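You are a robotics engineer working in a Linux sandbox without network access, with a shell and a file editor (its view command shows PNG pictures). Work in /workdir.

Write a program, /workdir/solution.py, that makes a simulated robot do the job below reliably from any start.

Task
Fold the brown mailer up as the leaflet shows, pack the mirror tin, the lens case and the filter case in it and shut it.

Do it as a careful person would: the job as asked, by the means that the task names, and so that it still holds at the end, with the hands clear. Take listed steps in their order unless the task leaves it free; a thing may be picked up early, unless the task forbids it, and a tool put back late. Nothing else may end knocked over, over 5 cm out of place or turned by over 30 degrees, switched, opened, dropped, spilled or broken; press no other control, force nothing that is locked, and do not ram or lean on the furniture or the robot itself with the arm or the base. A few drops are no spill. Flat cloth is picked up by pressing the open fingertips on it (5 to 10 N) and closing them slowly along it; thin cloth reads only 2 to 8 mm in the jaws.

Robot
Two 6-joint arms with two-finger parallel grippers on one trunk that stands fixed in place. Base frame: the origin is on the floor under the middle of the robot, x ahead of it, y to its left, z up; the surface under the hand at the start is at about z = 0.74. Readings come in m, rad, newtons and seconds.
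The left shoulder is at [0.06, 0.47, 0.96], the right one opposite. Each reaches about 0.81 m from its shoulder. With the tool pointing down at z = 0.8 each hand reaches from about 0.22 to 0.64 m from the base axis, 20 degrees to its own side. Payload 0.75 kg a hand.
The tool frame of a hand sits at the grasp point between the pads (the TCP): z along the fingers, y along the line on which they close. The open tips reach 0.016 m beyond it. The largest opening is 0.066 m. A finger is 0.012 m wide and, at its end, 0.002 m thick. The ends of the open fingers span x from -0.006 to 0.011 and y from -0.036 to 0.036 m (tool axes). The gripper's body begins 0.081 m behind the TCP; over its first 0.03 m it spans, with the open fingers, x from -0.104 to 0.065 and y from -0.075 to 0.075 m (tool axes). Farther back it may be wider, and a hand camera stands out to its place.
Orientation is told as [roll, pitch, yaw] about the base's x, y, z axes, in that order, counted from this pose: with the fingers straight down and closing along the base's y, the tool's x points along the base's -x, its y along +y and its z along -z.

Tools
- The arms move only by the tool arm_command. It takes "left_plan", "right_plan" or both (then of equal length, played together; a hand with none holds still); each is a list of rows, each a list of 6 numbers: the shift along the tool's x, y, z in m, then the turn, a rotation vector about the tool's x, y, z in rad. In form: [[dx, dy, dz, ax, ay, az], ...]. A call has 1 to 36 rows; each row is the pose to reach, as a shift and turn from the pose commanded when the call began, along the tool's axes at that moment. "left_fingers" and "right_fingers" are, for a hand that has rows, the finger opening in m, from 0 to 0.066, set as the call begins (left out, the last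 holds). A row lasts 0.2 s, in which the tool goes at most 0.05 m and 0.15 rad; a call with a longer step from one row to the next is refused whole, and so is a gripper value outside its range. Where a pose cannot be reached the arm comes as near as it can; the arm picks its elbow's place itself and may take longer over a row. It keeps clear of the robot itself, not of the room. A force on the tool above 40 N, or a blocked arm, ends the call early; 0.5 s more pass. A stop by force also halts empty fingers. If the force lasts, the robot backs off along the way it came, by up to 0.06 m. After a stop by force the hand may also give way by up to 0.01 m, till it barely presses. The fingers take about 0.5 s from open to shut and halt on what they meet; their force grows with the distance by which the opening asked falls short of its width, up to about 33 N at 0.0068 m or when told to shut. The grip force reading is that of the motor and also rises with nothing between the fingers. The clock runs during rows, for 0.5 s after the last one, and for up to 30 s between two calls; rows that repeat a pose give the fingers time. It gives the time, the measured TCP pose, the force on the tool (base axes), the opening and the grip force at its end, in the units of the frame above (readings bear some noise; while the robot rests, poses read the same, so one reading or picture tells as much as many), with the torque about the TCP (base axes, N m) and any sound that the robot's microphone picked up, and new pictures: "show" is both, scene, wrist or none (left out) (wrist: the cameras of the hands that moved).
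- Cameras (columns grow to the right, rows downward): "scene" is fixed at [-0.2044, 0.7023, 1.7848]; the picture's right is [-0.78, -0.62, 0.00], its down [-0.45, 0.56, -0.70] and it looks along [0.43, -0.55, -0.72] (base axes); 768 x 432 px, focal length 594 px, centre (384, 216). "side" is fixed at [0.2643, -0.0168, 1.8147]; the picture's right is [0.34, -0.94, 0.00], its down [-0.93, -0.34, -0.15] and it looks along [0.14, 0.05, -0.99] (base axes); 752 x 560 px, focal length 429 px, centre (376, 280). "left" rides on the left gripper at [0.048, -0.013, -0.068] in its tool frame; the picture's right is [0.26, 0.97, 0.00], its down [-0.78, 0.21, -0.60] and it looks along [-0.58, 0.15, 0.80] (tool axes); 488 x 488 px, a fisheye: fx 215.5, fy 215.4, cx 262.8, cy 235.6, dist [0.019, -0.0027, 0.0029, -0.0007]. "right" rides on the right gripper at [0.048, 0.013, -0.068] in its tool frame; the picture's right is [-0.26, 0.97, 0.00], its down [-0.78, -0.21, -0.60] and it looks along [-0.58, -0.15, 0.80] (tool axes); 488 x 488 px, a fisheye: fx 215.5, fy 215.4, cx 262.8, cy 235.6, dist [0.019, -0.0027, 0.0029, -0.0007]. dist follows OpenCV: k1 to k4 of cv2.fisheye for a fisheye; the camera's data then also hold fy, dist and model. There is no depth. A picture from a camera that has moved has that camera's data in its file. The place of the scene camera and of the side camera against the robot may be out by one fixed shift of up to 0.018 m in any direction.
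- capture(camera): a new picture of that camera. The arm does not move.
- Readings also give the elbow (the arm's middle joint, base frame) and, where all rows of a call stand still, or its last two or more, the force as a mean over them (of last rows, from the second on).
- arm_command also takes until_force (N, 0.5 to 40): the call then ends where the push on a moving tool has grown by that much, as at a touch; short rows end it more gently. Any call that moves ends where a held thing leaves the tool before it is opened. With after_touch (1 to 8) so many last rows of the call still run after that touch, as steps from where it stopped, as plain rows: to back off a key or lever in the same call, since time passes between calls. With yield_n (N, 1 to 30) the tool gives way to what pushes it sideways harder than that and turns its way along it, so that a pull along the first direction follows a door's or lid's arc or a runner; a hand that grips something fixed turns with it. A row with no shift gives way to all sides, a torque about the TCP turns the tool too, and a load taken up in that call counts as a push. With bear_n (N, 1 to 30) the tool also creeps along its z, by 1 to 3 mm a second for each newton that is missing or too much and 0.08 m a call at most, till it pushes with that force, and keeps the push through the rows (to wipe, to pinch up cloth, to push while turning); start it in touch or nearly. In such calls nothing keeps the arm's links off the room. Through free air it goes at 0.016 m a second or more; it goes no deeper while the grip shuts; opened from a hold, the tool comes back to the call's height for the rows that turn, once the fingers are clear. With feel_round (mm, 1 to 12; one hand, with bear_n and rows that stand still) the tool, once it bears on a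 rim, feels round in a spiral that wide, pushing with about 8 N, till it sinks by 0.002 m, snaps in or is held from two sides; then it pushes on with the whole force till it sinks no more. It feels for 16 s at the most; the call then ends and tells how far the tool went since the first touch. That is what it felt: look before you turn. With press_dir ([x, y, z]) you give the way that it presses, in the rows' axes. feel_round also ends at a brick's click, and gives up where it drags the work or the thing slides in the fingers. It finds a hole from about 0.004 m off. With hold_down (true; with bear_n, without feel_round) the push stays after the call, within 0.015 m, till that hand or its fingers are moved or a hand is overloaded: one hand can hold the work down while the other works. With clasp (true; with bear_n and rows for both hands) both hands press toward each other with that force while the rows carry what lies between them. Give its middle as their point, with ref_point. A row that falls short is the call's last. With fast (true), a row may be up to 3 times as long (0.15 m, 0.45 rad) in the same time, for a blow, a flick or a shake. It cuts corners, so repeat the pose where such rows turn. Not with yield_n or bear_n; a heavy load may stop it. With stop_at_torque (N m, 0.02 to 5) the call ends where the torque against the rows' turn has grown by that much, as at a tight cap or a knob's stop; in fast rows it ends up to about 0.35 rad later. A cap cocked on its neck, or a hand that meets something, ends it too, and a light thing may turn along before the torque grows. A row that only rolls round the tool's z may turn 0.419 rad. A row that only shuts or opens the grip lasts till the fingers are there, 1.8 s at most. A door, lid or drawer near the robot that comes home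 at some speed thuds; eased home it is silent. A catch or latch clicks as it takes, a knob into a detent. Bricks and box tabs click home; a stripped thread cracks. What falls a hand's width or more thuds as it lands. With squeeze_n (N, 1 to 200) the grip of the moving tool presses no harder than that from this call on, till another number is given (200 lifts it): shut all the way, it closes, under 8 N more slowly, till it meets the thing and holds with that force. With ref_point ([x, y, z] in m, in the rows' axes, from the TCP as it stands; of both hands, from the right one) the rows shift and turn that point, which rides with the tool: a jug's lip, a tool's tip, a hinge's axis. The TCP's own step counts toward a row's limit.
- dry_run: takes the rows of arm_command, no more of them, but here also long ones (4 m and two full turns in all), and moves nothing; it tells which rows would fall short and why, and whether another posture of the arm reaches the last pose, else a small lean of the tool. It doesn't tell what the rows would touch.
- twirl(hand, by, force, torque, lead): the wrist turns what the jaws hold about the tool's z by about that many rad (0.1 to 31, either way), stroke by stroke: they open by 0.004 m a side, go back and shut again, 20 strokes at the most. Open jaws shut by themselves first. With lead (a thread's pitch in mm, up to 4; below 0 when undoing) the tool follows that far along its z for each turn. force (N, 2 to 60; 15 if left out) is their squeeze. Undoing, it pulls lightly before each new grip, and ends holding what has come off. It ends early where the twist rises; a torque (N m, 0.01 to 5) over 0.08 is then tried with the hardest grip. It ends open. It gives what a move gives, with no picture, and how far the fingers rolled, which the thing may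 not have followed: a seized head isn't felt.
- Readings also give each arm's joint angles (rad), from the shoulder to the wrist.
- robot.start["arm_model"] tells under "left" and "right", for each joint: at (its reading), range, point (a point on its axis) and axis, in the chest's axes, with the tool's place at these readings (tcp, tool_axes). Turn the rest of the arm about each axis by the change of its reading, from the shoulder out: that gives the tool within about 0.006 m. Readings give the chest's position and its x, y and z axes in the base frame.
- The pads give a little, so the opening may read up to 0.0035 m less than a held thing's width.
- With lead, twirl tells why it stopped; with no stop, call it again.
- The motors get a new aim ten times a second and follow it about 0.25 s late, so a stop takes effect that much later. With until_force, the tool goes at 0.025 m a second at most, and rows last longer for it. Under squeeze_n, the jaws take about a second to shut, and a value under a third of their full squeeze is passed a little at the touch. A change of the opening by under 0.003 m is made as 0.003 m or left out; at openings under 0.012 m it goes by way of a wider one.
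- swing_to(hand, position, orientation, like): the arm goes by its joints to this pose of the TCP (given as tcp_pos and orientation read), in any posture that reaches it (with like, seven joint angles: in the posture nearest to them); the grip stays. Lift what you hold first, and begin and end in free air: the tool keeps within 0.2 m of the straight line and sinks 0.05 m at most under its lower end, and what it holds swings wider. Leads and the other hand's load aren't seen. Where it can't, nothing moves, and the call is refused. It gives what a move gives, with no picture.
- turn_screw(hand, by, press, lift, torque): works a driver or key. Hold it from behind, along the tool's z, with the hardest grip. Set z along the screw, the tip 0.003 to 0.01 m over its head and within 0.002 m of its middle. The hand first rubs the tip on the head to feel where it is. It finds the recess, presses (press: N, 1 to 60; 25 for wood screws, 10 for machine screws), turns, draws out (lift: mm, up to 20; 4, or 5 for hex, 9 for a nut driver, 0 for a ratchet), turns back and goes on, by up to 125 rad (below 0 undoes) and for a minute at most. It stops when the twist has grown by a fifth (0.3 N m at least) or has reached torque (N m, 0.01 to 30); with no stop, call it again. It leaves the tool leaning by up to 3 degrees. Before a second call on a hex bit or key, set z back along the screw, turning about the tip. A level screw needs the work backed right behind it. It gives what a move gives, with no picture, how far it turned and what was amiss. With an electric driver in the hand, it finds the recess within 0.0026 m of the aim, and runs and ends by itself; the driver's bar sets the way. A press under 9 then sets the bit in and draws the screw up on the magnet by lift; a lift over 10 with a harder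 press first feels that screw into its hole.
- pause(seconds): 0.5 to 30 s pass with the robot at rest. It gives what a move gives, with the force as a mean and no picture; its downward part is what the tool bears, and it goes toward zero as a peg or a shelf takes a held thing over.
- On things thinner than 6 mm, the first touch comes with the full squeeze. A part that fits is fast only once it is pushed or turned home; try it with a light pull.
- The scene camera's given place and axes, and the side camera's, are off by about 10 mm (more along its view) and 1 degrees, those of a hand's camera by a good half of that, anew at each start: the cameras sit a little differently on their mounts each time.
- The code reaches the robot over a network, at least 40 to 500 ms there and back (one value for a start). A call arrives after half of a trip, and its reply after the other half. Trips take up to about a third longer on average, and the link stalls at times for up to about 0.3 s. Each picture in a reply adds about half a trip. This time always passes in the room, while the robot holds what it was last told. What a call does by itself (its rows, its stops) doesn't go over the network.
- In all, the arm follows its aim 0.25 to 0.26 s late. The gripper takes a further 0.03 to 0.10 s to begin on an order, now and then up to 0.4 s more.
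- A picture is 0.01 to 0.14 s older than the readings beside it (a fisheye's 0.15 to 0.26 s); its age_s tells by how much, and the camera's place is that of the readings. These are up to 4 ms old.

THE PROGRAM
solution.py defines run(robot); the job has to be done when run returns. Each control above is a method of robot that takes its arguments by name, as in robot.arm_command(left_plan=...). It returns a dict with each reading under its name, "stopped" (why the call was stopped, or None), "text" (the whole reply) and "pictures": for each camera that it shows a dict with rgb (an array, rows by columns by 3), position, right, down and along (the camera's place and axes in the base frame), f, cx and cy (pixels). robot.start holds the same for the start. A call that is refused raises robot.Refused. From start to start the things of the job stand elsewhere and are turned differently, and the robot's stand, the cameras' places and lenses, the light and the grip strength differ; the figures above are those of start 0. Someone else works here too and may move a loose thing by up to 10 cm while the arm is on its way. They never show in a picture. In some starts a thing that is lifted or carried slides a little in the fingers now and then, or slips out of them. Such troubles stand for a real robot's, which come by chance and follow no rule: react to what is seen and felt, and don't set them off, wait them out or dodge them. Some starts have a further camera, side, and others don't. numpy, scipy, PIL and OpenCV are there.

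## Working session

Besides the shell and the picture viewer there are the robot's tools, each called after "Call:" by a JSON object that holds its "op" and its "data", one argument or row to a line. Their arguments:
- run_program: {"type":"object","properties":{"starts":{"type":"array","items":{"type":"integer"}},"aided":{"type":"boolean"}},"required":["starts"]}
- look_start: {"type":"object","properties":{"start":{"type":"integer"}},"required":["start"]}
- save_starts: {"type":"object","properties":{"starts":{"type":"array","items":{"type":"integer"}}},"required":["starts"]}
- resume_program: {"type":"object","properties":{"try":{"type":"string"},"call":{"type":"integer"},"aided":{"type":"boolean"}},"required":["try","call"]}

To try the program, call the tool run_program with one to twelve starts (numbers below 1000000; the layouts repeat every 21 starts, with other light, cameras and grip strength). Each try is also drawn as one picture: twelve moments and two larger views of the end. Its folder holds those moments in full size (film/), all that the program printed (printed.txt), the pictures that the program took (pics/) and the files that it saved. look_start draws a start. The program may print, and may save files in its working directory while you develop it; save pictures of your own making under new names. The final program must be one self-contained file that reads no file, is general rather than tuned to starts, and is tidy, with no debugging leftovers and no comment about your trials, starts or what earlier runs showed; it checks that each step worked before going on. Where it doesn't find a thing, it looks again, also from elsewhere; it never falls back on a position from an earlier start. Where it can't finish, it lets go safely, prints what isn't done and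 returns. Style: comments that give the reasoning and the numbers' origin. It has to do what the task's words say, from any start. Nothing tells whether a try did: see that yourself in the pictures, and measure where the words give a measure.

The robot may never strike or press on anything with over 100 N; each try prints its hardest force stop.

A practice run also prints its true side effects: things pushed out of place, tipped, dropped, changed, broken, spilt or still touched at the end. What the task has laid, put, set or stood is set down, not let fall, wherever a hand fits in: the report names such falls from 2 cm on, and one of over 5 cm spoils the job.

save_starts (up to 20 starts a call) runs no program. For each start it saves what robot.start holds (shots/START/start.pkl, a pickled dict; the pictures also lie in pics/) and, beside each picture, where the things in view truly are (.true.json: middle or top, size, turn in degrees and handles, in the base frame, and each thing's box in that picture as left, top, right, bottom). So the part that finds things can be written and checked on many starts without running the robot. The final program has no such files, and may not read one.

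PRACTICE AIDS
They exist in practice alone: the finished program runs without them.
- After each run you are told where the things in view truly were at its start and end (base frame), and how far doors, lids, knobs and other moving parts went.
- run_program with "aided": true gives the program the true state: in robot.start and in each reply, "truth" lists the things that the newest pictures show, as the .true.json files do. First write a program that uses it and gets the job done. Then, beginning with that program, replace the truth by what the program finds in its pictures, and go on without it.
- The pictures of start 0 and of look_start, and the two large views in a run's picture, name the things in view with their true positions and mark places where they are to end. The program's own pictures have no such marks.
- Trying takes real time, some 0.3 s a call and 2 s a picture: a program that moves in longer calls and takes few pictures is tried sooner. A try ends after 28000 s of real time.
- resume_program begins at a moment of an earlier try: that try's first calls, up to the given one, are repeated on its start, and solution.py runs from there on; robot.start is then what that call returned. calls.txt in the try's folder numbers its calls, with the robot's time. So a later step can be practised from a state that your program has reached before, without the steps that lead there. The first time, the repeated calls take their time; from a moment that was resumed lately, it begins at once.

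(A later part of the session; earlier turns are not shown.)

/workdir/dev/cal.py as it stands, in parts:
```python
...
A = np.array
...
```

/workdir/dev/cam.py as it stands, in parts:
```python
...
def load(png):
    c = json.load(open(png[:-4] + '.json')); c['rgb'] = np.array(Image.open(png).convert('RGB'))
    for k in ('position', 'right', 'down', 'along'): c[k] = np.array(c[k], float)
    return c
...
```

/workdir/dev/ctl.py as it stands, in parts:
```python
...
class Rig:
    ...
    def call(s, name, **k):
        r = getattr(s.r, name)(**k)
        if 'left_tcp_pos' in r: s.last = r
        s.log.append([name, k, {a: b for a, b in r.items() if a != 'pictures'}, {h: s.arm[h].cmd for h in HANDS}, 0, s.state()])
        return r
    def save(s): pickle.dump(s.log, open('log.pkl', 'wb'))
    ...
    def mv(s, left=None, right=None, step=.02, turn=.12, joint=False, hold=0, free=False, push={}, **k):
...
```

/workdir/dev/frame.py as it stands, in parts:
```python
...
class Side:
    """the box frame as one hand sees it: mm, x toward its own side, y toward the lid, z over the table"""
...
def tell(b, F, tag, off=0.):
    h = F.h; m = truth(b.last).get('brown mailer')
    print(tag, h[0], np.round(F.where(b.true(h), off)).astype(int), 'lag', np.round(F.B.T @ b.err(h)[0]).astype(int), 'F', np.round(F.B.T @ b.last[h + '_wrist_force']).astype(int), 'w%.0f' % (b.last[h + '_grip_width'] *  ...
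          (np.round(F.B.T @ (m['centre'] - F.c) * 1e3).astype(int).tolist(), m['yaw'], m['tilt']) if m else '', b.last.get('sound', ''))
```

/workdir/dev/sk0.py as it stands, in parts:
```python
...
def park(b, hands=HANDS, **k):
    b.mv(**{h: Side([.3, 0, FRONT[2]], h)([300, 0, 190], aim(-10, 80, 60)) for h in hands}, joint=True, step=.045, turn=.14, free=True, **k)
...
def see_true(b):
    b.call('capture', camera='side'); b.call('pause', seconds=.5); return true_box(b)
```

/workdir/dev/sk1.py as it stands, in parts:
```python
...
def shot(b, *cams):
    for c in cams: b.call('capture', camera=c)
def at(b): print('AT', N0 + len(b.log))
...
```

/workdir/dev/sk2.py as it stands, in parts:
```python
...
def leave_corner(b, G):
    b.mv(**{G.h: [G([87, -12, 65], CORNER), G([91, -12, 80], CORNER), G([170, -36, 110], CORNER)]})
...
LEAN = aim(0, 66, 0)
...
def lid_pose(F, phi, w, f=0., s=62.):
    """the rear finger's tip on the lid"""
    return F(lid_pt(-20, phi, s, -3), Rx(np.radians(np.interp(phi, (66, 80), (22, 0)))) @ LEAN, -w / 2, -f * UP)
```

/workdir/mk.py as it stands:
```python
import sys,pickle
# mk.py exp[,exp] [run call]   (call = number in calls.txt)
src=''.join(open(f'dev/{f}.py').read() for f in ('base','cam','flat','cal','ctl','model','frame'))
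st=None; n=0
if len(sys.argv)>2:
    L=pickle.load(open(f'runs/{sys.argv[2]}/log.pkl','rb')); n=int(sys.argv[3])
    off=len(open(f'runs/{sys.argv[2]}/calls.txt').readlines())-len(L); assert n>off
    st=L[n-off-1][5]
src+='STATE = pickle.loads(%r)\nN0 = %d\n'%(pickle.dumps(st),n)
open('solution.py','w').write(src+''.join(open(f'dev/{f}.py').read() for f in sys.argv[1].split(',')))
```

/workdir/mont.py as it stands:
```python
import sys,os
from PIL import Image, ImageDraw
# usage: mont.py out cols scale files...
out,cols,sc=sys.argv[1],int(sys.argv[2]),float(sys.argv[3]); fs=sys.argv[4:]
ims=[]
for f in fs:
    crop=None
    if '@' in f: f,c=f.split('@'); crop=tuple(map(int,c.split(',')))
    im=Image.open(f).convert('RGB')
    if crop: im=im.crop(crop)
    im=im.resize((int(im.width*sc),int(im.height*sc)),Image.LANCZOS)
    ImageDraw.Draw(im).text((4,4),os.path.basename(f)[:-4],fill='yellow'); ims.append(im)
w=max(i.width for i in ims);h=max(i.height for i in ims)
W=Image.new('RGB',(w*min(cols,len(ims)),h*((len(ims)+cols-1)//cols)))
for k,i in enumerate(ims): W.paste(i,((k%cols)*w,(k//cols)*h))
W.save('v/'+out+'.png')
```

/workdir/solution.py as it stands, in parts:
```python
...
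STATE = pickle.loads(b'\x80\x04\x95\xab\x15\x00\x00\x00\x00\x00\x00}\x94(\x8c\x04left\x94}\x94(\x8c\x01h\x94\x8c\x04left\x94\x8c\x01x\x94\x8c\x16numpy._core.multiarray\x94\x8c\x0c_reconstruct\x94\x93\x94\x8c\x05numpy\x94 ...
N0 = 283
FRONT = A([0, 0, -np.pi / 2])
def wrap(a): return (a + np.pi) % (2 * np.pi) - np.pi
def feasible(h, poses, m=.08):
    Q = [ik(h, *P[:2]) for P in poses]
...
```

Call:
{"op": "resume_program", "data": {
  "try": "047_start9",
  "call": 283,
  "aided": true
}}

```text
start 9: the program ran to its end; ended at 595 s after 24 calls; force stops 0; side effects: none; picture: runs/049_start9/film.png
truly, at the start (base frame, m): brown mailer middle [0.367, 0.065, 0.741], turned -97.0 degrees; mirror tin middle [0.365, 0.356, 0.748], turned 42.0 degrees; brown mailer inside top [0.371, 0.064, 0.743], turned -97.0 degrees; lens case middle [0.554, 0.258, 0.748], turned -77.0 degrees; filter case middle [0.257, -0.204, 0.748], turned 59.0 degrees; brown mailer right wall top middle [0.349, -0.089, 0.741], turned to -0.0 degrees (shut 90.0, open 0.0); brown mailer right outer wall middle [0.352, -0.057, 0.741], turned to -0.0 degrees (shut 90.0, open 0.0); brown mailer right inner wall middle [0.345, -0.12, 0.741], turned to -0.0 degrees (shut 90.0, open 0.0); brown mailer right front ear middle [0.275, -0.037, 0.741], turned to -0.0 degrees (shut 90.0, open 0.0); brown mailer right back ear middle [0.432, -0.056, 0.741], turned to 0.0 degrees (shut 90.0, open 0.0); brown mailer right lid wing middle [0.513, -0.056, 0.741], turned to 0.0 degrees (shut 90.0, open 0.0); brown mailer front wall middle [0.287, 0.074, 0.741], turned to 0.0 degrees (shut 90.0, open 0.0); brown mailer back wall middle [0.447, 0.055, 0.741], turned to -0.0 degrees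 (shut 90.0, open 0.0); brown mailer left inner wall middle [0.389, 0.25, 0.741], turned to -0.0 degrees (shut 90.0, open 0.0); brown mailer left wall top middle [0.385, 0.219, 0.741], turned to -0.0 degrees (shut 90.0, open 0.0); brown mailer lid middle [0.525, 0.046, 0.741], turned to -0.0 degrees (shut 90.0, open 0.0)
truly, at the end (base frame, m): brown mailer middle [0.396, 0.016, 0.742], turned -87.0 degrees; mirror tin middle [0.365, 0.356, 0.748], turned 42.0 degrees; lens case middle [0.554, 0.258, 0.748], turned -77.0 degrees; filter case middle [0.362, -0.379, 0.748], turned 21.0 degrees; brown mailer left wall top middle [0.392, 0.106, 0.8], turned to 86.0 degrees (shut 90.0, open 0.0); acetone dropper middle [0.265, -0.502, 0.785], turned -90.0 degrees; brown mailer left lid wing middle [0.388, 0.097, 0.794], turned to 93.3 degrees (shut 90.0, open 0.0); brown mailer left outer wall middle [0.391, 0.11, 0.771], turned to 89.5 degrees (shut 90.0, open 0.0); brown mailer left inner wall middle [0.392, 0.102, 0.772], turned to 93.3 degrees (shut 90.0, open 0.0); lens tissue pack middle [0.355, -0.523, 0.771], turned -90.0 degrees; brown mailer right wall top middle [0.401, -0.074, 0.799], turned to 95.0 degrees (shut 90.0, open 0.0); brown mailer right front ear middle [0.371, -0.075, 0.769], turned to 89.4 degrees (shut 90.0, open 0.0); brown mailer right lid wing middle [0.397, -0.065, 0.794], turned to 93.1 degrees (shut 90.0, open 0.0); brown mailer right outer wall middle [0.401, -0.077, 0.771], turned to 89.6 degrees (shut 90.0, open 0.0); brown mailer right inner wall middle [0.401, -0.071, 0.771], turned to 85.2 degrees (shut 90.0, open 0.0); lens brush middle [0.265, -0.564, 0.786], turned -90.0 degrees
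truly, parts that move: brown mailer right wall top turns from 90 (shut) to 0 (open) degrees: -0 at the start, -0 to 95.3 on the way, 95 at the end; brown mailer right outer wall turns from 90 (shut) to 0 (open) degrees: -0 at the start, -0 to 90.4 on the way, 89.6 at the end; brown mailer right inner wall turns from 90 (shut) to 0 (open) degrees: -0 at the start, -0 to 97.7 on the way, 85.2 at the end; brown mailer right front ear turns from 90 (shut) to 0 (open) degrees: -0 at the start, -0 to 90.1 on the way, 89.4 at the end; brown mailer right back ear turns from 90 (shut) to 0 (open) degrees: 0 at the start, 0 to 0 on the way, 0 at the end; brown mailer right lid wing turns from 90 (shut) to 0 (open) degrees: 0 at the start, 0 to 137.7 on the way, 93.1 at the end; brown mailer front wall turns from 90 (shut) to 0 (open) degrees: 0 at the start, 0 to 89.8 on the way, 89.1 at the end; brown mailer back wall turns from 90 (shut) to 0 (open) degrees: -0 at the start, -0 to 91.3 on the way, 91 at the end
hold r [ 86 -12  65] lag [-1  0  0] F [ 1  0 21] w0 bw=90 fw=90 llw=93 lwt=86 l=2 rfe=90 riw=91 rlw=93 row=90 rwt=88 tf=49 ([0, 0, 3], -87.0, 0) 
shut3 l [-22  12 167] lag [-2 -2  3] F [-6  5  4] w46 bw=90 fw=90 llw=93 lwt=86 l=7 rfe=89 riw=85 rlw=93 row=90 rwt=95 tf=71 ([0, 0, 1], -87.0, 0) 
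   holder [ 83. -15.  64.]
shut25 l [-22 -21 144] lag [-2  0  5] F [-7  4  4] w46 bw=91 fw=90 llw=93 lwt=86 l=26 rfe=89 riw=85 rlw=93 row=90 rwt=95 tf=80 ([0, 0, 1], -87.0, 0) 
   holder [ 83. -14.  65.]
shut45 l [-22 -43 112] lag [-2 -1  5] F [-4  2  2] w46 bw=91 fw=90 llw=93 lwt=86 l=45 rfe=89 riw=85 rlw=97 row=90 rwt=95 tf=89 ([0, 0, 1], -87.0, 0) 
   holder [ 83. -14.  65.]
shut49 l [-22 -32 100] lag [-1  1  6] F [-3 -2  4] w46 bw=90 fw=90 llw=93 lwt=86 l=50 rfe=89 riw=85 rlw=97 row=90 rwt=95 tf=118 ([0, 0, 1], -87.0, 0) 
   holder [ 83. -14.  65.]
shut60 l [-22 -38  80] lag [-2  0  3] F [-1 -4  6] w46 bw=89 fw=90 llw=93 lwt=86 l=63 rfe=89 riw=85 rlw=97 row=90 rwt=95 tf=118 ([0, 1, 1], -87.0, 0) 
   holder [ 85. -12.  65.]
shut67 l [-21 -38  68] lag [-1  2  2] F [-1 -3  5] w46 bw=89 fw=90 llw=93 lwt=86 l=65 rfe=89 riw=85 rlw=98 row=90 rwt=95 tf=117 ([0, 1, 1], -87.0, 0) 
   holder [ 85. -12.  65.]
AT 297
open l [-19  -2  87] lag [1 4 2] F [ 0  1 -1] w61 bw=91 fw=89 llw=93 lwt=86 l=63 rfe=89 riw=85 rlw=102 row=90 rwt=95 tf=105 ([0, 0, 1], -87.0, 0) 
down l [-21  -7  73] lag [-1  3 10] F [ 6 -1 18] w60 bw=91 fw=89 llw=93 lwt=86 l=77 rfe=89 riw=85 rlw=136 row=90 rwt=95 tf=100 ([0, 0, 1], -87.0, 0) 
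AT 299
up l [ 24 -10 131] lag [-1  0  1] F [-5  4 -2] w60 bw=91 fw=89 llw=93 lwt=86 l=72 rfe=89 riw=85 rlw=116 row=90 rwt=95 tf=102 ([0, 0, 1], -87.0, 0) 
end l [289 -82 190] lag [ 1 -1  0] F [-1  2 -1] w60 liw=93 llw=93 low=90 lwt=86 rfe=89 riw=85 rlw=93 row=90 rwt=95 ([0, 0, 2], -87.0, 0) 
[]
```

View /workdir/runs/049_start9/film.png

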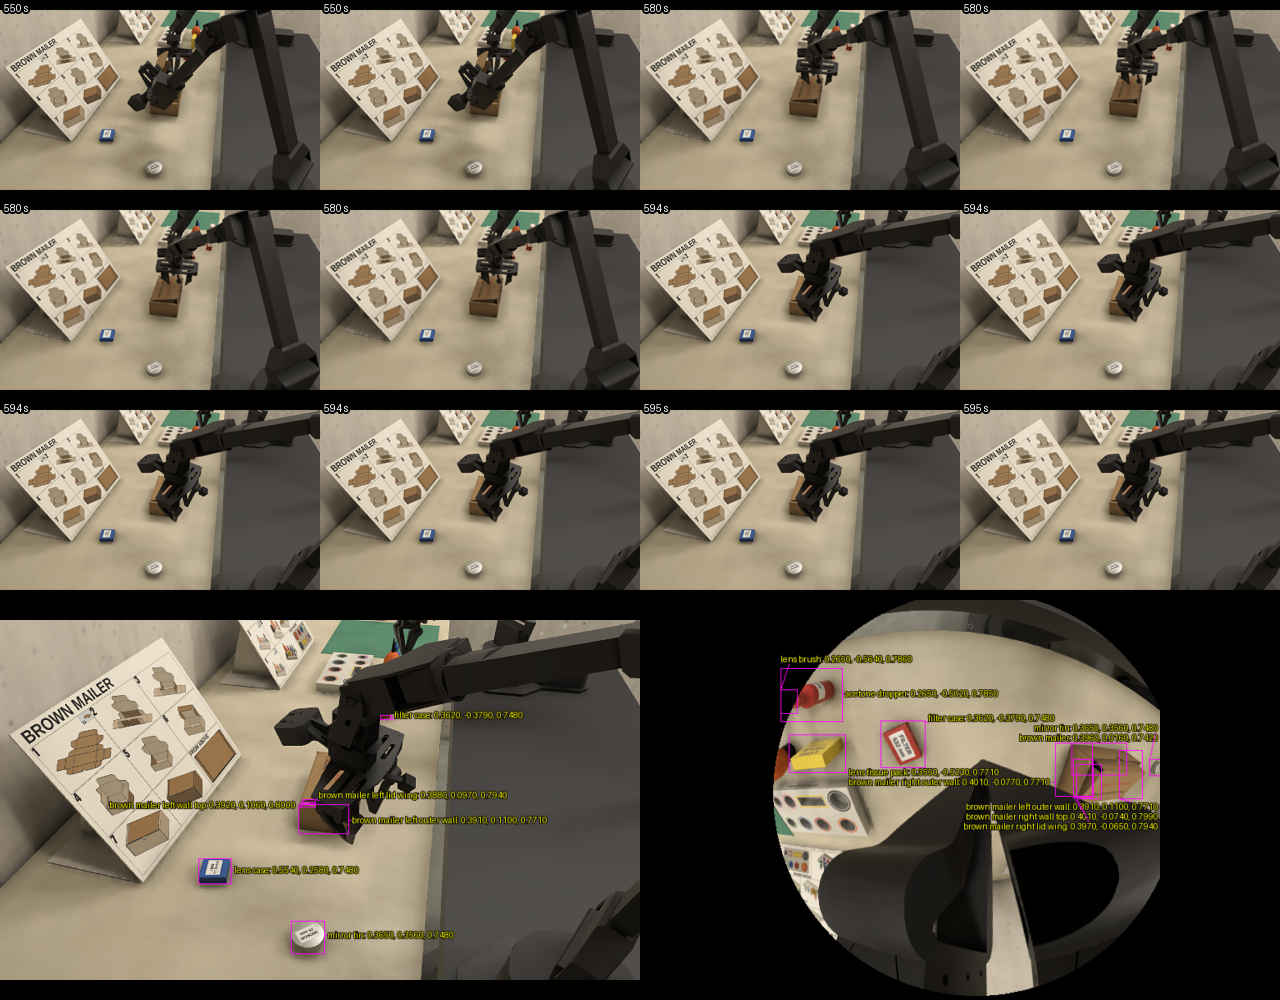

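```bash
cd /workdir
cp dev/e.py dev/e_shut.py
cat > dev/e.py <<'E'
def run(robot):
    b = Rig(robot, STATE); see = lambda: see_true(b)
    box = A([.396, .016, np.radians(-87)]); F, G = Side(box, 'left'), Side(box, 'right'); G.c[2] -= .002; h = F.h
    try:
        b.mv(**{h: lid_pose(F, 69, 60, 3), h + '_fingers': .06}, hold=2); tell(b, F, 'open', -30)
        leave_corner(b, G); tell(b, F, 'left', -30)
        for W in (((75, 4), (82, 4)), ((88, 5), (90, 8))):
            b.mv(**{h: [lid_pose(F, p, 60, f) for p, f in W]}, step=.006); tell(b, F, 'down', -30); at(b)
        b.mv(**{h: lid_pose(F, 90, 60, 8)}, hold=10); b.mv(**{h: [lid_pose(F, 90, 60), F([25, -40, 130], LEAN)]}); tell(b, F, 'up', -30)
        park(b); b.call('pause', seconds=5); shot(b, 'side', 'scene'); b.call('pause', seconds=.5); tell(b, F, 'end')
        print([l for r in b.log for l in r[2].get('text', '').split('\n') if 'heard' in l])
    finally: b.save()
E
python3 mk.py sk0,sk1,sk2,e 049_start9 297
```

```text
(no output)
```

Call:
{"op": "resume_program", "data": {
  "try": "049_start9",
  "call": 297,
  "aided": true
}}

```text
start 9: the program ran to its end; ended at 596 s after 11 calls; force stops 0; side effects: none; picture: runs/050_start9/film.png
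truly, at the start (base frame, m): brown mailer middle [0.367, 0.065, 0.741], turned -97.0 degrees; mirror tin middle [0.365, 0.356, 0.748], turned 42.0 degrees; brown mailer inside top [0.371, 0.064, 0.743], turned -97.0 degrees; lens case middle [0.554, 0.258, 0.748], turned -77.0 degrees; filter case middle [0.257, -0.204, 0.748], turned 59.0 degrees; brown mailer right wall top middle [0.349, -0.089, 0.741], turned to -0.0 degrees (shut 90.0, open 0.0); brown mailer right outer wall middle [0.352, -0.057, 0.741], turned to -0.0 degrees (shut 90.0, open 0.0); brown mailer right inner wall middle [0.345, -0.12, 0.741], turned to -0.0 degrees (shut 90.0, open 0.0); brown mailer right front ear middle [0.275, -0.037, 0.741], turned to -0.0 degrees (shut 90.0, open 0.0); brown mailer right back ear middle [0.432, -0.056, 0.741], turned to 0.0 degrees (shut 90.0, open 0.0); brown mailer right lid wing middle [0.513, -0.056, 0.741], turned to 0.0 degrees (shut 90.0, open 0.0); brown mailer front wall middle [0.287, 0.074, 0.741], turned to 0.0 degrees (shut 90.0, open 0.0); brown mailer back wall middle [0.447, 0.055, 0.741], turned to -0.0 degrees (shut 90.0, open 0.0); brown mailer left inner wall middle [0.389, 0.25, 0.741], turned to -0.0 degrees (shut 90.0, open 0.0); brown mailer left wall top middle [0.385, 0.219, 0.741], turned to -0.0 degrees (shut 90.0, open 0.0); brown mailer lid middle [0.525, 0.046, 0.741], turned to -0.0 degrees (shut 90.0, open 0.0)
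truly, at the end (base frame, m): brown mailer middle [0.39, 0.018, 0.741], turned -87.0 degrees; mirror tin middle [0.365, 0.356, 0.748], turned 42.0 degrees; lens case middle [0.554, 0.258, 0.748], turned -77.0 degrees; filter case middle [0.362, -0.379, 0.748], turned 21.0 degrees; brown mailer left wall top middle [0.384, 0.108, 0.8], turned to 86.0 degrees (shut 90.0, open 0.0); acetone dropper middle [0.265, -0.502, 0.785], turned -90.0 degrees; brown mailer left outer wall middle [0.384, 0.111, 0.771], turned to 89.5 degrees (shut 90.0, open 0.0); brown mailer left inner wall middle [0.385, 0.104, 0.772], turned to 93.2 degrees (shut 90.0, open 0.0); brown mailer left lid wing middle [0.386, 0.099, 0.776], turned to 93.3 degrees (shut 90.0, open 0.0); lens tissue pack middle [0.355, -0.523, 0.771], turned -90.0 degrees; brown mailer right wall top middle [0.395, -0.072, 0.799], turned to 93.8 degrees (shut 90.0, open 0.0); brown mailer right front ear middle [0.366, -0.074, 0.769], turned to 89.4 degrees (shut 90.0, open 0.0); brown mailer right outer wall middle [0.396, -0.076, 0.771], turned to 89.5 degrees (shut 90.0, open 0.0); brown mailer right inner wall middle [0.395, -0.068, 0.771], turned to 85.5 degrees (shut 90.0, open 0.0); brown mailer right lid wing middle [0.396, -0.063, 0.776], turned to 92.9 degrees (shut 90.0, open 0.0); lens brush middle [0.265, -0.564, 0.786], turned -90.0 degrees
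truly, parts that move: brown mailer right wall top turns from 90 (shut) to 0 (open) degrees: -0 at the start, -0 to 95.1 on the way, 93.8 at the end; brown mailer right outer wall turns from 90 (shut) to 0 (open) degrees: -0 at the start, -0 to 90.4 on the way, 89.5 at the end; brown mailer right inner wall turns from 90 (shut) to 0 (open) degrees: -0 at the start, -0 to 97.7 on the way, 85.5 at the end; brown mailer right front ear turns from 90 (shut) to 0 (open) degrees: -0 at the start, -0 to 90.1 on the way, 89.4 at the end; brown mailer right back ear turns from 90 (shut) to 0 (open) degrees: 0 at the start, 0 to 0 on the way, 0 at the end; brown mailer right lid wing turns from 90 (shut) to 0 (open) degrees: 0 at the start, 0 to 103 on the way, 92.9 at the end; brown mailer front wall turns from 90 (shut) to 0 (open) degrees: 0 at the start, 0 to 89.8 on the way, 89.2 at the end; brown mailer back wall turns from 90 (shut) to 0 (open) degrees: -0 at the start, -0 to 91.3 on the way, 91.3 at the end
open l [-21  -3  87] lag [-1  2  3] F [0 2 0] w61 bw=91 fw=89 llw=93 lwt=86 l=63 rfe=89 riw=85 rlw=103 row=90 rwt=95 tf=105 ([0, -2, 1], -86.0, 0) 
left l [-22  -4  88] lag [-2  1  4] F [-2  1 -1] w61 bw=91 fw=89 llw=93 lwt=86 l=63 rfe=89 riw=86 rlw=93 row=90 rwt=94 tf=105 ([-1, -3, 1], -86.0, 0) 
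down l [-22 -11  70] lag [-2 -1 -1] F [ 3 -2  4] w61 bw=91 fw=89 llw=93 lwt=86 l=81 rfe=89 riw=86 rlw=93 row=90 rwt=94 tf=97 ([-1, -5, 1], -86.0, 0) 
AT 300
down l [-19 -12  59] lag [ 1 -1 -3] F [ 2  0 10] w61 bw=91 fw=89 llw=93 lwt=86 l=91 rfe=89 riw=86 rlw=93 row=90 rwt=94 tf=88 ([1, -5, 1], -86.0, 0) 
AT 301
up l [ 22 -11 131] lag [-3 -1  1] F [-3  3 -1] w61 fw=89 liw=93 llw=93 lwt=86 l=91 rfe=89 riw=86 rlw=93 row=90 rwt=94 tf=88 ([2, -6, 1], -87.0, 0) 
end l [290 -81 190] lag [2 0 0] F [-1  3  0] w61 liw=93 llw=93 low=90 lwt=86 rfe=89 riw=86 rlw=93 row=90 rwt=94 ([2, -6, 1], -87.0, 0) 
[]
```

```bash
cd /workdir
ls runs/050_start9/pics; python3 mont.py a 2 1 runs/050_start9/pics/*side.png runs/050_start9/pics/*scene.png
```

```text
378_side.json
378_side.png
379_scene.json
379_scene.png
```

View /workdir/v/a.png

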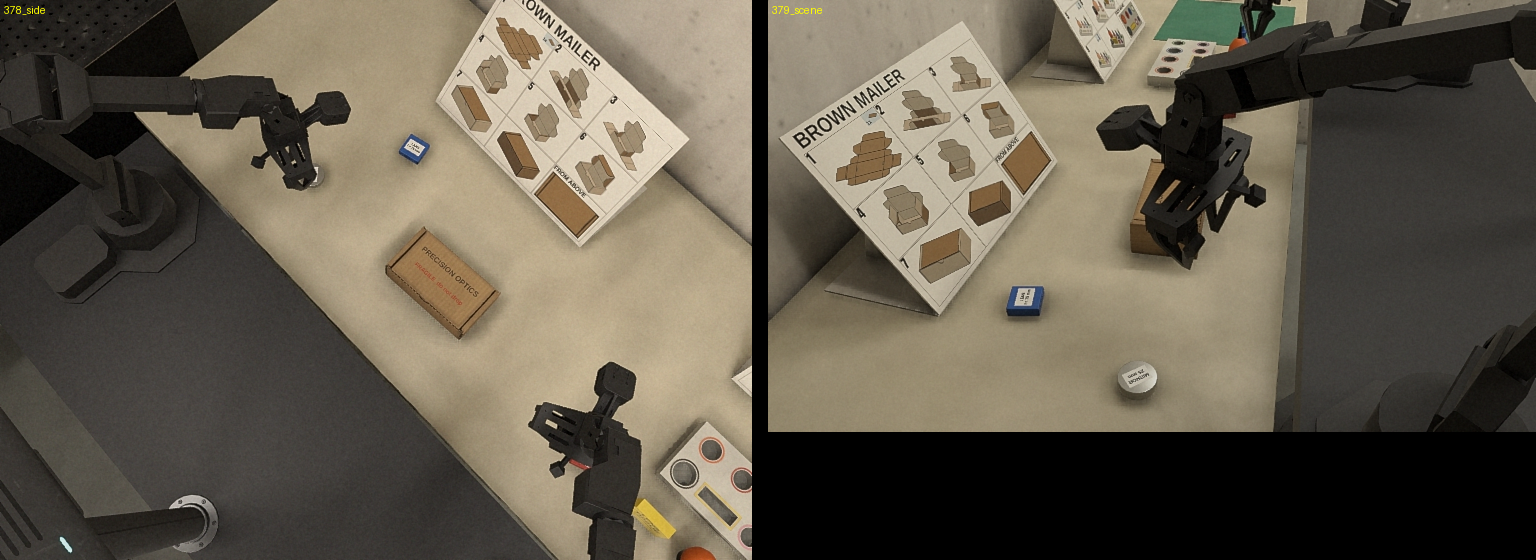

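```bash
cd /workdir; cat t7.py; ls runs/008_start9/pics | head -40; cat runs/028_start9/printed.txt | cut -c1-170; python3 - <<'E'
import pickle,numpy as np
for s in range(20):
    d=pickle.load(open(f'shots/{s}/start.pkl','rb'))
    print(s,d['chest position'],list(d['pictures']),np.round(d['pictures']['scene']['position'],2),d['left_tcp_pos'],d['right_tcp_pos'])
E
```

```text
for f in ('base','cam','flat'): exec(open(f'dev/{f}.py').read())
from scipy.optimize import least_squares
V=[]
for h in ('right','left'):
    ms=[];ds=[]
    for s in range(20):
        d=pickle.load(open(f'shots/{s}/start.pkl','rb')); c=d['pictures'][h]; p,R=campose(c); tR=rot_of(d[h+'_orientation'])
        ms.append(np.r_[tR.T@(p-d[h+'_tcp_pos']),logR(tR.T@R)]); ds.append((s,c))
    m=np.mean(ms,0); print(h,m)
    for s,c in ds: V.append(dict(h=h,s=s,c=c,p=m[:3],R=rv(m[3:]),x=np.zeros(6),w=.066))
M=np.array([-.006,.006,-.012,.0,.022,.02,.0,.0,.002,.0])  # xa,xb,xa2,ya2,xb2,yb2,y0, xb-off, yb-off, ztip
def pts(M,w):
    P=[];T=[];S=[]
    for sg in (-1,1):
        y=w/2+M[6]; z=.016+M[9]
        for k,(a,b,us) in enumerate((((M[1],y,z),(M[0],y,z),np.linspace(.25,.75,6)),((M[0],y,z),(M[2],y+M[3],-.03),np.linspace(.06,1,14)),((M[4],y+M[5],-.02),(M[1]+M[7],y+M[8],z),np.linspace(.2,.92,12)))):
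            a=np.array(a)*[1,sg,1];b=np.array(b)*[1,sg,1]
            for u in us: P.append(a+(b-a)*u);T.append(unit(b-a));S.append(sg)
    return np.array(P),np.array(T),np.array(S)
def pose(v,x): return v['p']+x[:3],rv(x[3:])@v['R']
def match(v,M,L):
    P,T,S=pts(M,v['w']); c=v['c']; ps=pose(v,v['x']); uv=proj(c,P,ps); t=proj(c,P+T*1e-4,ps)-uv; n=np.c_[t[:,1],-t[:,0]]; n/=np.linalg.norm(n,axis=1)[:,None]; n*=-S[:,None]
    lum=cv2.GaussianBlur(c['rgb'].astype(np.float32).mean(2),(0,0),.6)
    s=np.arange(-L-2,L+2.01,.5); Lu=sample_img(lum,uv[:,None]+s[None,:,None]*n[:,None]); d=Lu[:,4:]-Lu[:,:-4]; d=np.where(Lu[:,:-4]<90,d,0); sm=s[2:-2]
    k=np.clip(d.argmax(1),1,d.shape[1]-2); i=np.arange(len(P)); a,b,e=d[i,k-1],d[i,k],d[i,k+1]
    off=sm[k]+.5*np.clip(.5*(a-e)/(a-2*b+e-1e-9),-1,1); v['tgt']=uv+off[:,None]*n; v['n']=n; v['g']=b>25
def resid(v,M,x): return ((proj(v['c'],pts(M,v['w'])[0],pose(v,x))-v['tgt'])*v['n']).sum(1)*v['g']
for L in (30,30,20,12,8,5,3,3,3):
    for v in V: match(v,M,L)
    for it in range(3):
        N=len(M)+6*len(V); H=np.zeros((N,N)); g=np.zeros(N); m=len(M)
        for j,v in enumerate(V):
            r=resid(v,M,v['x']); J=np.stack([(resid(v,M+np.eye(m)[k]*1e-6,v['x'])-r)/1e-6 for k in range(m)]+[(resid(v,M,v['x']+np.eye(6)[k]*1e-6)-r)/1e-6 for k in range(6)],1)
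            w=1/(1+(r/max(.5,L/5))**2)/max(.5,L/5)**2; ix=np.r_[np.arange(m),m+6*j+np.arange(6)]
            H[np.ix_(ix,ix)]+=J.T@(J*w[:,None]); g[ix]+=J.T@(w*r); pr=1/np.array([.004]*3+[.007]*3)**2
            H[ix[m:],ix[m:]]+=pr; g[ix[m:]]+=pr*v['x']
        H[np.arange(m),np.arange(m)]+=1/.003**2
        for k,val,W in ((7,0,1e9),(8,.002,1e9),(9,0,1e12)): H[k,k]+=W; g[k]+=W*(M[k]-val)
        dx=-np.linalg.solve(H,g); M=M+dx[:m]
        for j,v in enumerate(V): v['x']=v['x']+dx[m+6*j:m+6*j+6]
    print(L,np.round(M*1e3,1),np.median([np.median(abs(resid(v,M,v['x'])[v['g']])) for v in V]))
X=np.array([v['x'] for v in V]); print(X.mean(0),X.std(0))
for v in V:
    if v['s'] in (2,5,19,9): print(v['h'],v['s'],np.round(v['x'][:3]*1e3,1),np.round(np.degrees(v['x'][3:]),1),v['g'].sum(),np.round(np.sqrt((resid(v,M,v['x'])**2).mean()),2))
000_left.json
000_left.png
000_right.json
000_right.png
000_scene.json
000_scene.png
000_side.json
000_side.png
003_right.json
003_right.png
005_right.json
005_right.png
006_right.json
006_right.png
008_right.json
008_right.png
009_right.json
009_right.png
012_left.json
012_left.png
013_left.json
013_left.png
015_left.json
015_left.png
016_left.json
016_left.png
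018_left.json
018_left.png
022_side.json
022_side.png
036_right.json
036_right.png
041_right.json
041_right.png
hold l [ 21 -14   4] lag [-1 -1 -1] F [ 7 -3 21] w30 bw=78 fw=84 lbe=-1 lfe=-17 l=5 rbe=-1 rfe=-17 ([-1, 1, 1], -88.0, 0) 
ear r [ 92 -20  28] lag [-1  1  1] F [ 4 -3  2] w54 bw=78 fw=85 lbe=-1 lfe=-17 l=5 rbe=-1 rfe=98 ([1, 1, 3], -88.0, 0) 
ear r [ 62 -37  24] lag [ 0  0 -1] F [1 1 2] w54 bw=78 fw=82 lbe=-1 lfe=-17 l=5 rbe=-1 rfe=154 ([1, 1, 3], -88.0, 0) 
pinch r [ 62 -51  23] lag [-1  1 -1] F [ 7 -5  4] w7 bw=78 fw=85 lbe=-1 lfe=-17 l=5 rbe=-1 rfe=172 ([1, 2, 3], -88.0, 0) 
free r [141 -51  66] lag [ 0  0 -3] F [-3  3 -4] w54 bw=78 fw=82 lbe=-1 lfe=-17 l=5 rbe=-1 rfe=89 ([1, 2, 3], -88.0, 0) 
ear r [91 28 42] lag [ 0  0 -3] F [ 3 -4  2] w54 bw=78 fw=82 lbe=-1 lfe=-17 rbe=100 rfe=89 rlw=16 ([1, 2, 3], -88.0, 0) 
ear r [62 44 41] lag [0 1 0] F [ 3 -4  2] w54 bw=69 fw=82 lbe=-1 lfe=-17 l=4 rbe=149 rfe=89 rlw=16 ([2, 2, 3], -88.0, 0) 
pinch r [62 59 34] lag [-1  0 -2] F [-2  4  0] w6 bw=75 fw=82 lbe=-1 lfe=-17 l=4 rbe=172 rfe=89 rlw=16 ([2, 2, 3], -88.0, 0) 
free r [150  61  61] lag [-1  0 -2] F [-3  4 -3] w54 bw=73 fw=82 lbe=-1 lfe=-17 rbe=89 rfe=89 rlw=16 ([2, 2, 3], -88.0, 0) 
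end r [298 -89 192] lag [1 1 0] F [-1  4  0] w54 lfe=-17 rfe=89 rlw=16 ([-3, -1, 3], -88.0, 0) 
AT 132
hold r [ 22 -14   3] lag [ 0 -1 -2] F [ 5 -3 18] w30 bw=73 fw=82 lbe=-1 lfe=-17 l=4 rbe=89 rfe=89 rlw=16 ([0, 0, 1], -88.0, 0) 
ear l [ 90 -20  27] lag [-2  1  0] F [ 4 -3  2] w54 bw=73 fw=86 lbe=-1 lfe=98 l=4 rbe=89 rfe=89 ([0, 0, 1], -88.0, 0) 
ear l [ 59 -35  25] lag [-3  1  0] F [3 0 3] w54 bw=73 fw=80 lbe=-1 lfe=151 l=4 rbe=89 rfe=89 ([0, 0, 1], -88.0, 0) 
pinch l [ 61 -51  23] lag [-2  1  0] F [ 6 -3  5] w7 bw=73 fw=86 lbe=-1 lfe=172 l=4 rbe=89 rfe=89 ([0, 0, 1], -88.0, 0) 
free l [140 -51  68] lag [-1  0 -1] F [-2  2 -2] w54 bw=73 fw=83 lbe=-1 lfe=89 l=4 rbe=89 rfe=89 ([0, 0, 1], -88.0, 0) 
ear l [91 28 44] lag [-1  0 -1] F [ 3 -2  2] w54 bw=78 fw=83 lbe=98 lfe=89 rbe=89 rfe=89 ([0, 0, 1], -88.0, 0) 
ear l [62 44 42] lag [0 1 1] F [ 2 -5  3] w54 bw=68 fw=83 lbe=147 lfe=89 l=4 rbe=89 rfe=89 ([0, 0, 1], -88.0, 0) 
pinch l [63 58 37] lag [ 0 -1  0] F [-3  5  0] w6 bw=76 fw=83 lbe=172 lfe=89 l=3 rbe=89 rfe=89 ([0, 0, 1], -88.0, 0) 
free l [152  61  61] lag [ 0 -1 -2] F [-1  4 -3] w54 bw=73 fw=83 lbe=88 lfe=89 rbe=89 rfe=89 ([0, 0, 1], -88.0, 0) 
end l [300 -69 189] lag [ 0  0 -1] F [-2  4 -1] w54 lfe=89 rfe=89 rlw=16 ([-5, -3, 1], -88.0, 0) 
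AT 152
0 [-0.0001, 0.0, 0.96] ['scene', 'right', 'left', 'side'] [-0.2   0.7   1.78] [0.3509, 0.2274, 1.037] [0.2749, -0.0916, 1.0639]
1 [-0.0001, -0.0001, 0.9598] ['scene', 'right', 'left', 'side'] [ 0.34 -0.54  1.43] [0.439, 0.3694, 1.0551] [0.2886, -0.0272, 1.0612]
2 [-0.0001, -0.0, 0.9601] ['scene', 'right', 'left', 'side'] [0.08 0.72 1.32] [0.354, 0.2717, 1.0477] [0.3507, -0.047, 0.9736]
3 [-0.0001, 0.0002, 0.9599] ['scene', 'right', 'left', 'side'] [0.73 0.8  1.88] [0.2754, 0.3967, 1.0795] [0.286, 0.0405, 0.9449]
4 [-0.0001, 0.0001, 0.9599] ['scene', 'right', 'left', 'side'] [0.52 0.69 1.43] [0.3091, 0.1729, 1.0561] [0.3298, -0.1284, 0.9913]
5 [0.0, 0.0, 0.9601] ['scene', 'right', 'left', 'side'] [ 0.5  -0.55  1.38] [0.4094, 0.4327, 1.0213] [0.3535, -0.0141, 0.9828]
6 [-0.0002, -0.0001, 0.96] ['scene', 'right', 'left', 'side'] [0.07 0.71 1.34] [0.42, 0.2986, 1.049] [0.2885, -0.0219, 1.0093]
7 [-0.0, -0.0001, 0.9601] ['scene', 'right', 'left', 'side'] [0.14 0.78 1.35] [0.331, 0.1261, 0.9948] [0.3299, -0.1294, 1.009]
8 [-0.0, -0.0, 0.9601] ['scene', 'right', 'left', 'side'] [ 0.73 -0.33  1.55] [0.391, 0.2912, 1.0178] [0.3445, -0.0793, 0.9964]
9 [0.0, -0.0, 0.96] ['scene', 'right', 'left', 'side'] [0.22 0.79 1.35] [0.4652, 0.3771, 0.9924] [0.3445, -0.08, 0.976]
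10 [-0.0001, -0.0, 0.9599] ['scene', 'right', 'left', 'side'] [0.34 0.73 1.34] [0.3209, 0.1511, 1.0545] [0.2742, -0.0945, 1.0621]
11 [0.0002, -0.0, 0.96] ['scene', 'right', 'left', 'side'] [ 0.62 -0.55  1.32] [0.3341, 0.3288, 1.0585] [0.29, 0.0119, 1.0366]
12 [-0.0, 0.0001, 0.9599] ['scene', 'right', 'left', 'side'] [0.17 0.69 1.4 ] [0.3662, 0.2029, 1.019] [0.3409, -0.0924, 1.0293]
13 [0.0, 0.0001, 0.9598] ['scene', 'right', 'left', 'side'] [0.59 0.64 1.44] [0.3301, 0.1279, 1.0225] [0.3806, -0.1722, 0.9955]
14 [-0.0, 0.0001, 0.9599] ['scene', 'right', 'left', 'side'] [ 0.1  -0.65  1.32] [0.3671, 0.2007, 1.0284] [0.3421, -0.0876, 0.9784]
15 [0.0001, 0.0002, 0.96] ['scene', 'right', 'left', 'side'] [ 0.74 -0.41  1.49] [0.3163, 0.3987, 1.0157] [0.289, 0.0099, 0.9454]
16 [0.0001, 0.0, 0.96] ['scene', 'right', 'left', 'side'] [ 0.37 -0.62  1.36] [0.3399, 0.2442, 1.0204] [0.3469, -0.0662, 0.9829]
17 [0.0, -0.0001, 0.9601] ['scene', 'right', 'left', 'side'] [ 0.59 -0.57  1.5 ] [0.3655, 0.313, 1.0177] [0.282, -0.0678, 1.0518]
18 [-0.0001, 0.0, 0.9599] ['scene', 'right', 'left', 'side'] [-0.18 -1.13  1.94] [0.3738, 0.1875, 0.9758] [0.3332, -0.1198, 1.0165]
19 [-0.0001, -0.0001, 0.96] ['scene', 'right', 'left', 'side'] [ 0.24 -0.67  1.4 ] [0.4099, 0.2305, 0.9793] [0.3912, -0.1466, 0.9733]
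```

```bash
cd /workdir; python3 t7.py | tail -n 12; python3 mont.py a 5 0.62 $(for s in 0 2 4 5 7 11 13 16 18 19; do echo shots/$s/pics/000_left.png; done) $(for s in 0 2 4 5 7; do echo shots/$s/pics/000_right.png; done)
```

```text
3 [ -1.1   8.5 -17.2   4.3  16.   17.2  -0.2  -0.    2.   -0. ] 0.08430065581859514
3 [ -1.2   8.5 -17.2   4.3  15.9  17.1  -0.2   0.    2.   -0. ] 0.0845571102889815
3 [ -1.2   8.5 -17.2   4.3  15.9  17.2  -0.2  -0.    2.   -0. ] 0.0835921968230807
[ 0.     -0.0001  0.0007 -0.001   0.0001 -0.0008] [0.0046 0.0032 0.0051 0.0041 0.0053 0.0055]
right 2 [-1.6 -0.1  3.6] [ 0.1 -0.7 -0. ] 64 0.19
right 5 [ 5.4 -2.7 -3.1] [-0.3 -0.1  0.5] 64 0.21
right 9 [-4.3 -6.3 10.3] [0.1 0.3 0. ] 63 0.13
right 19 [ 1.5 -4.3 -2.4] [-0.2 -0.   0.4] 64 0.14
left 2 [-1.9  0.8 -5.1] [-0.2 -0.2 -0.5] 64 0.16
left 5 [-2.3 -0.8  2.8] [-0.3  0.  -0. ] 63 0.16
left 9 [-0.   6.3 -1.2] [ 0.1 -0.3 -0.5] 62 0.68
left 19 [-3.5 -0.9 -0.8] [-0.2  0.1 -0. ] 64 0.15
```

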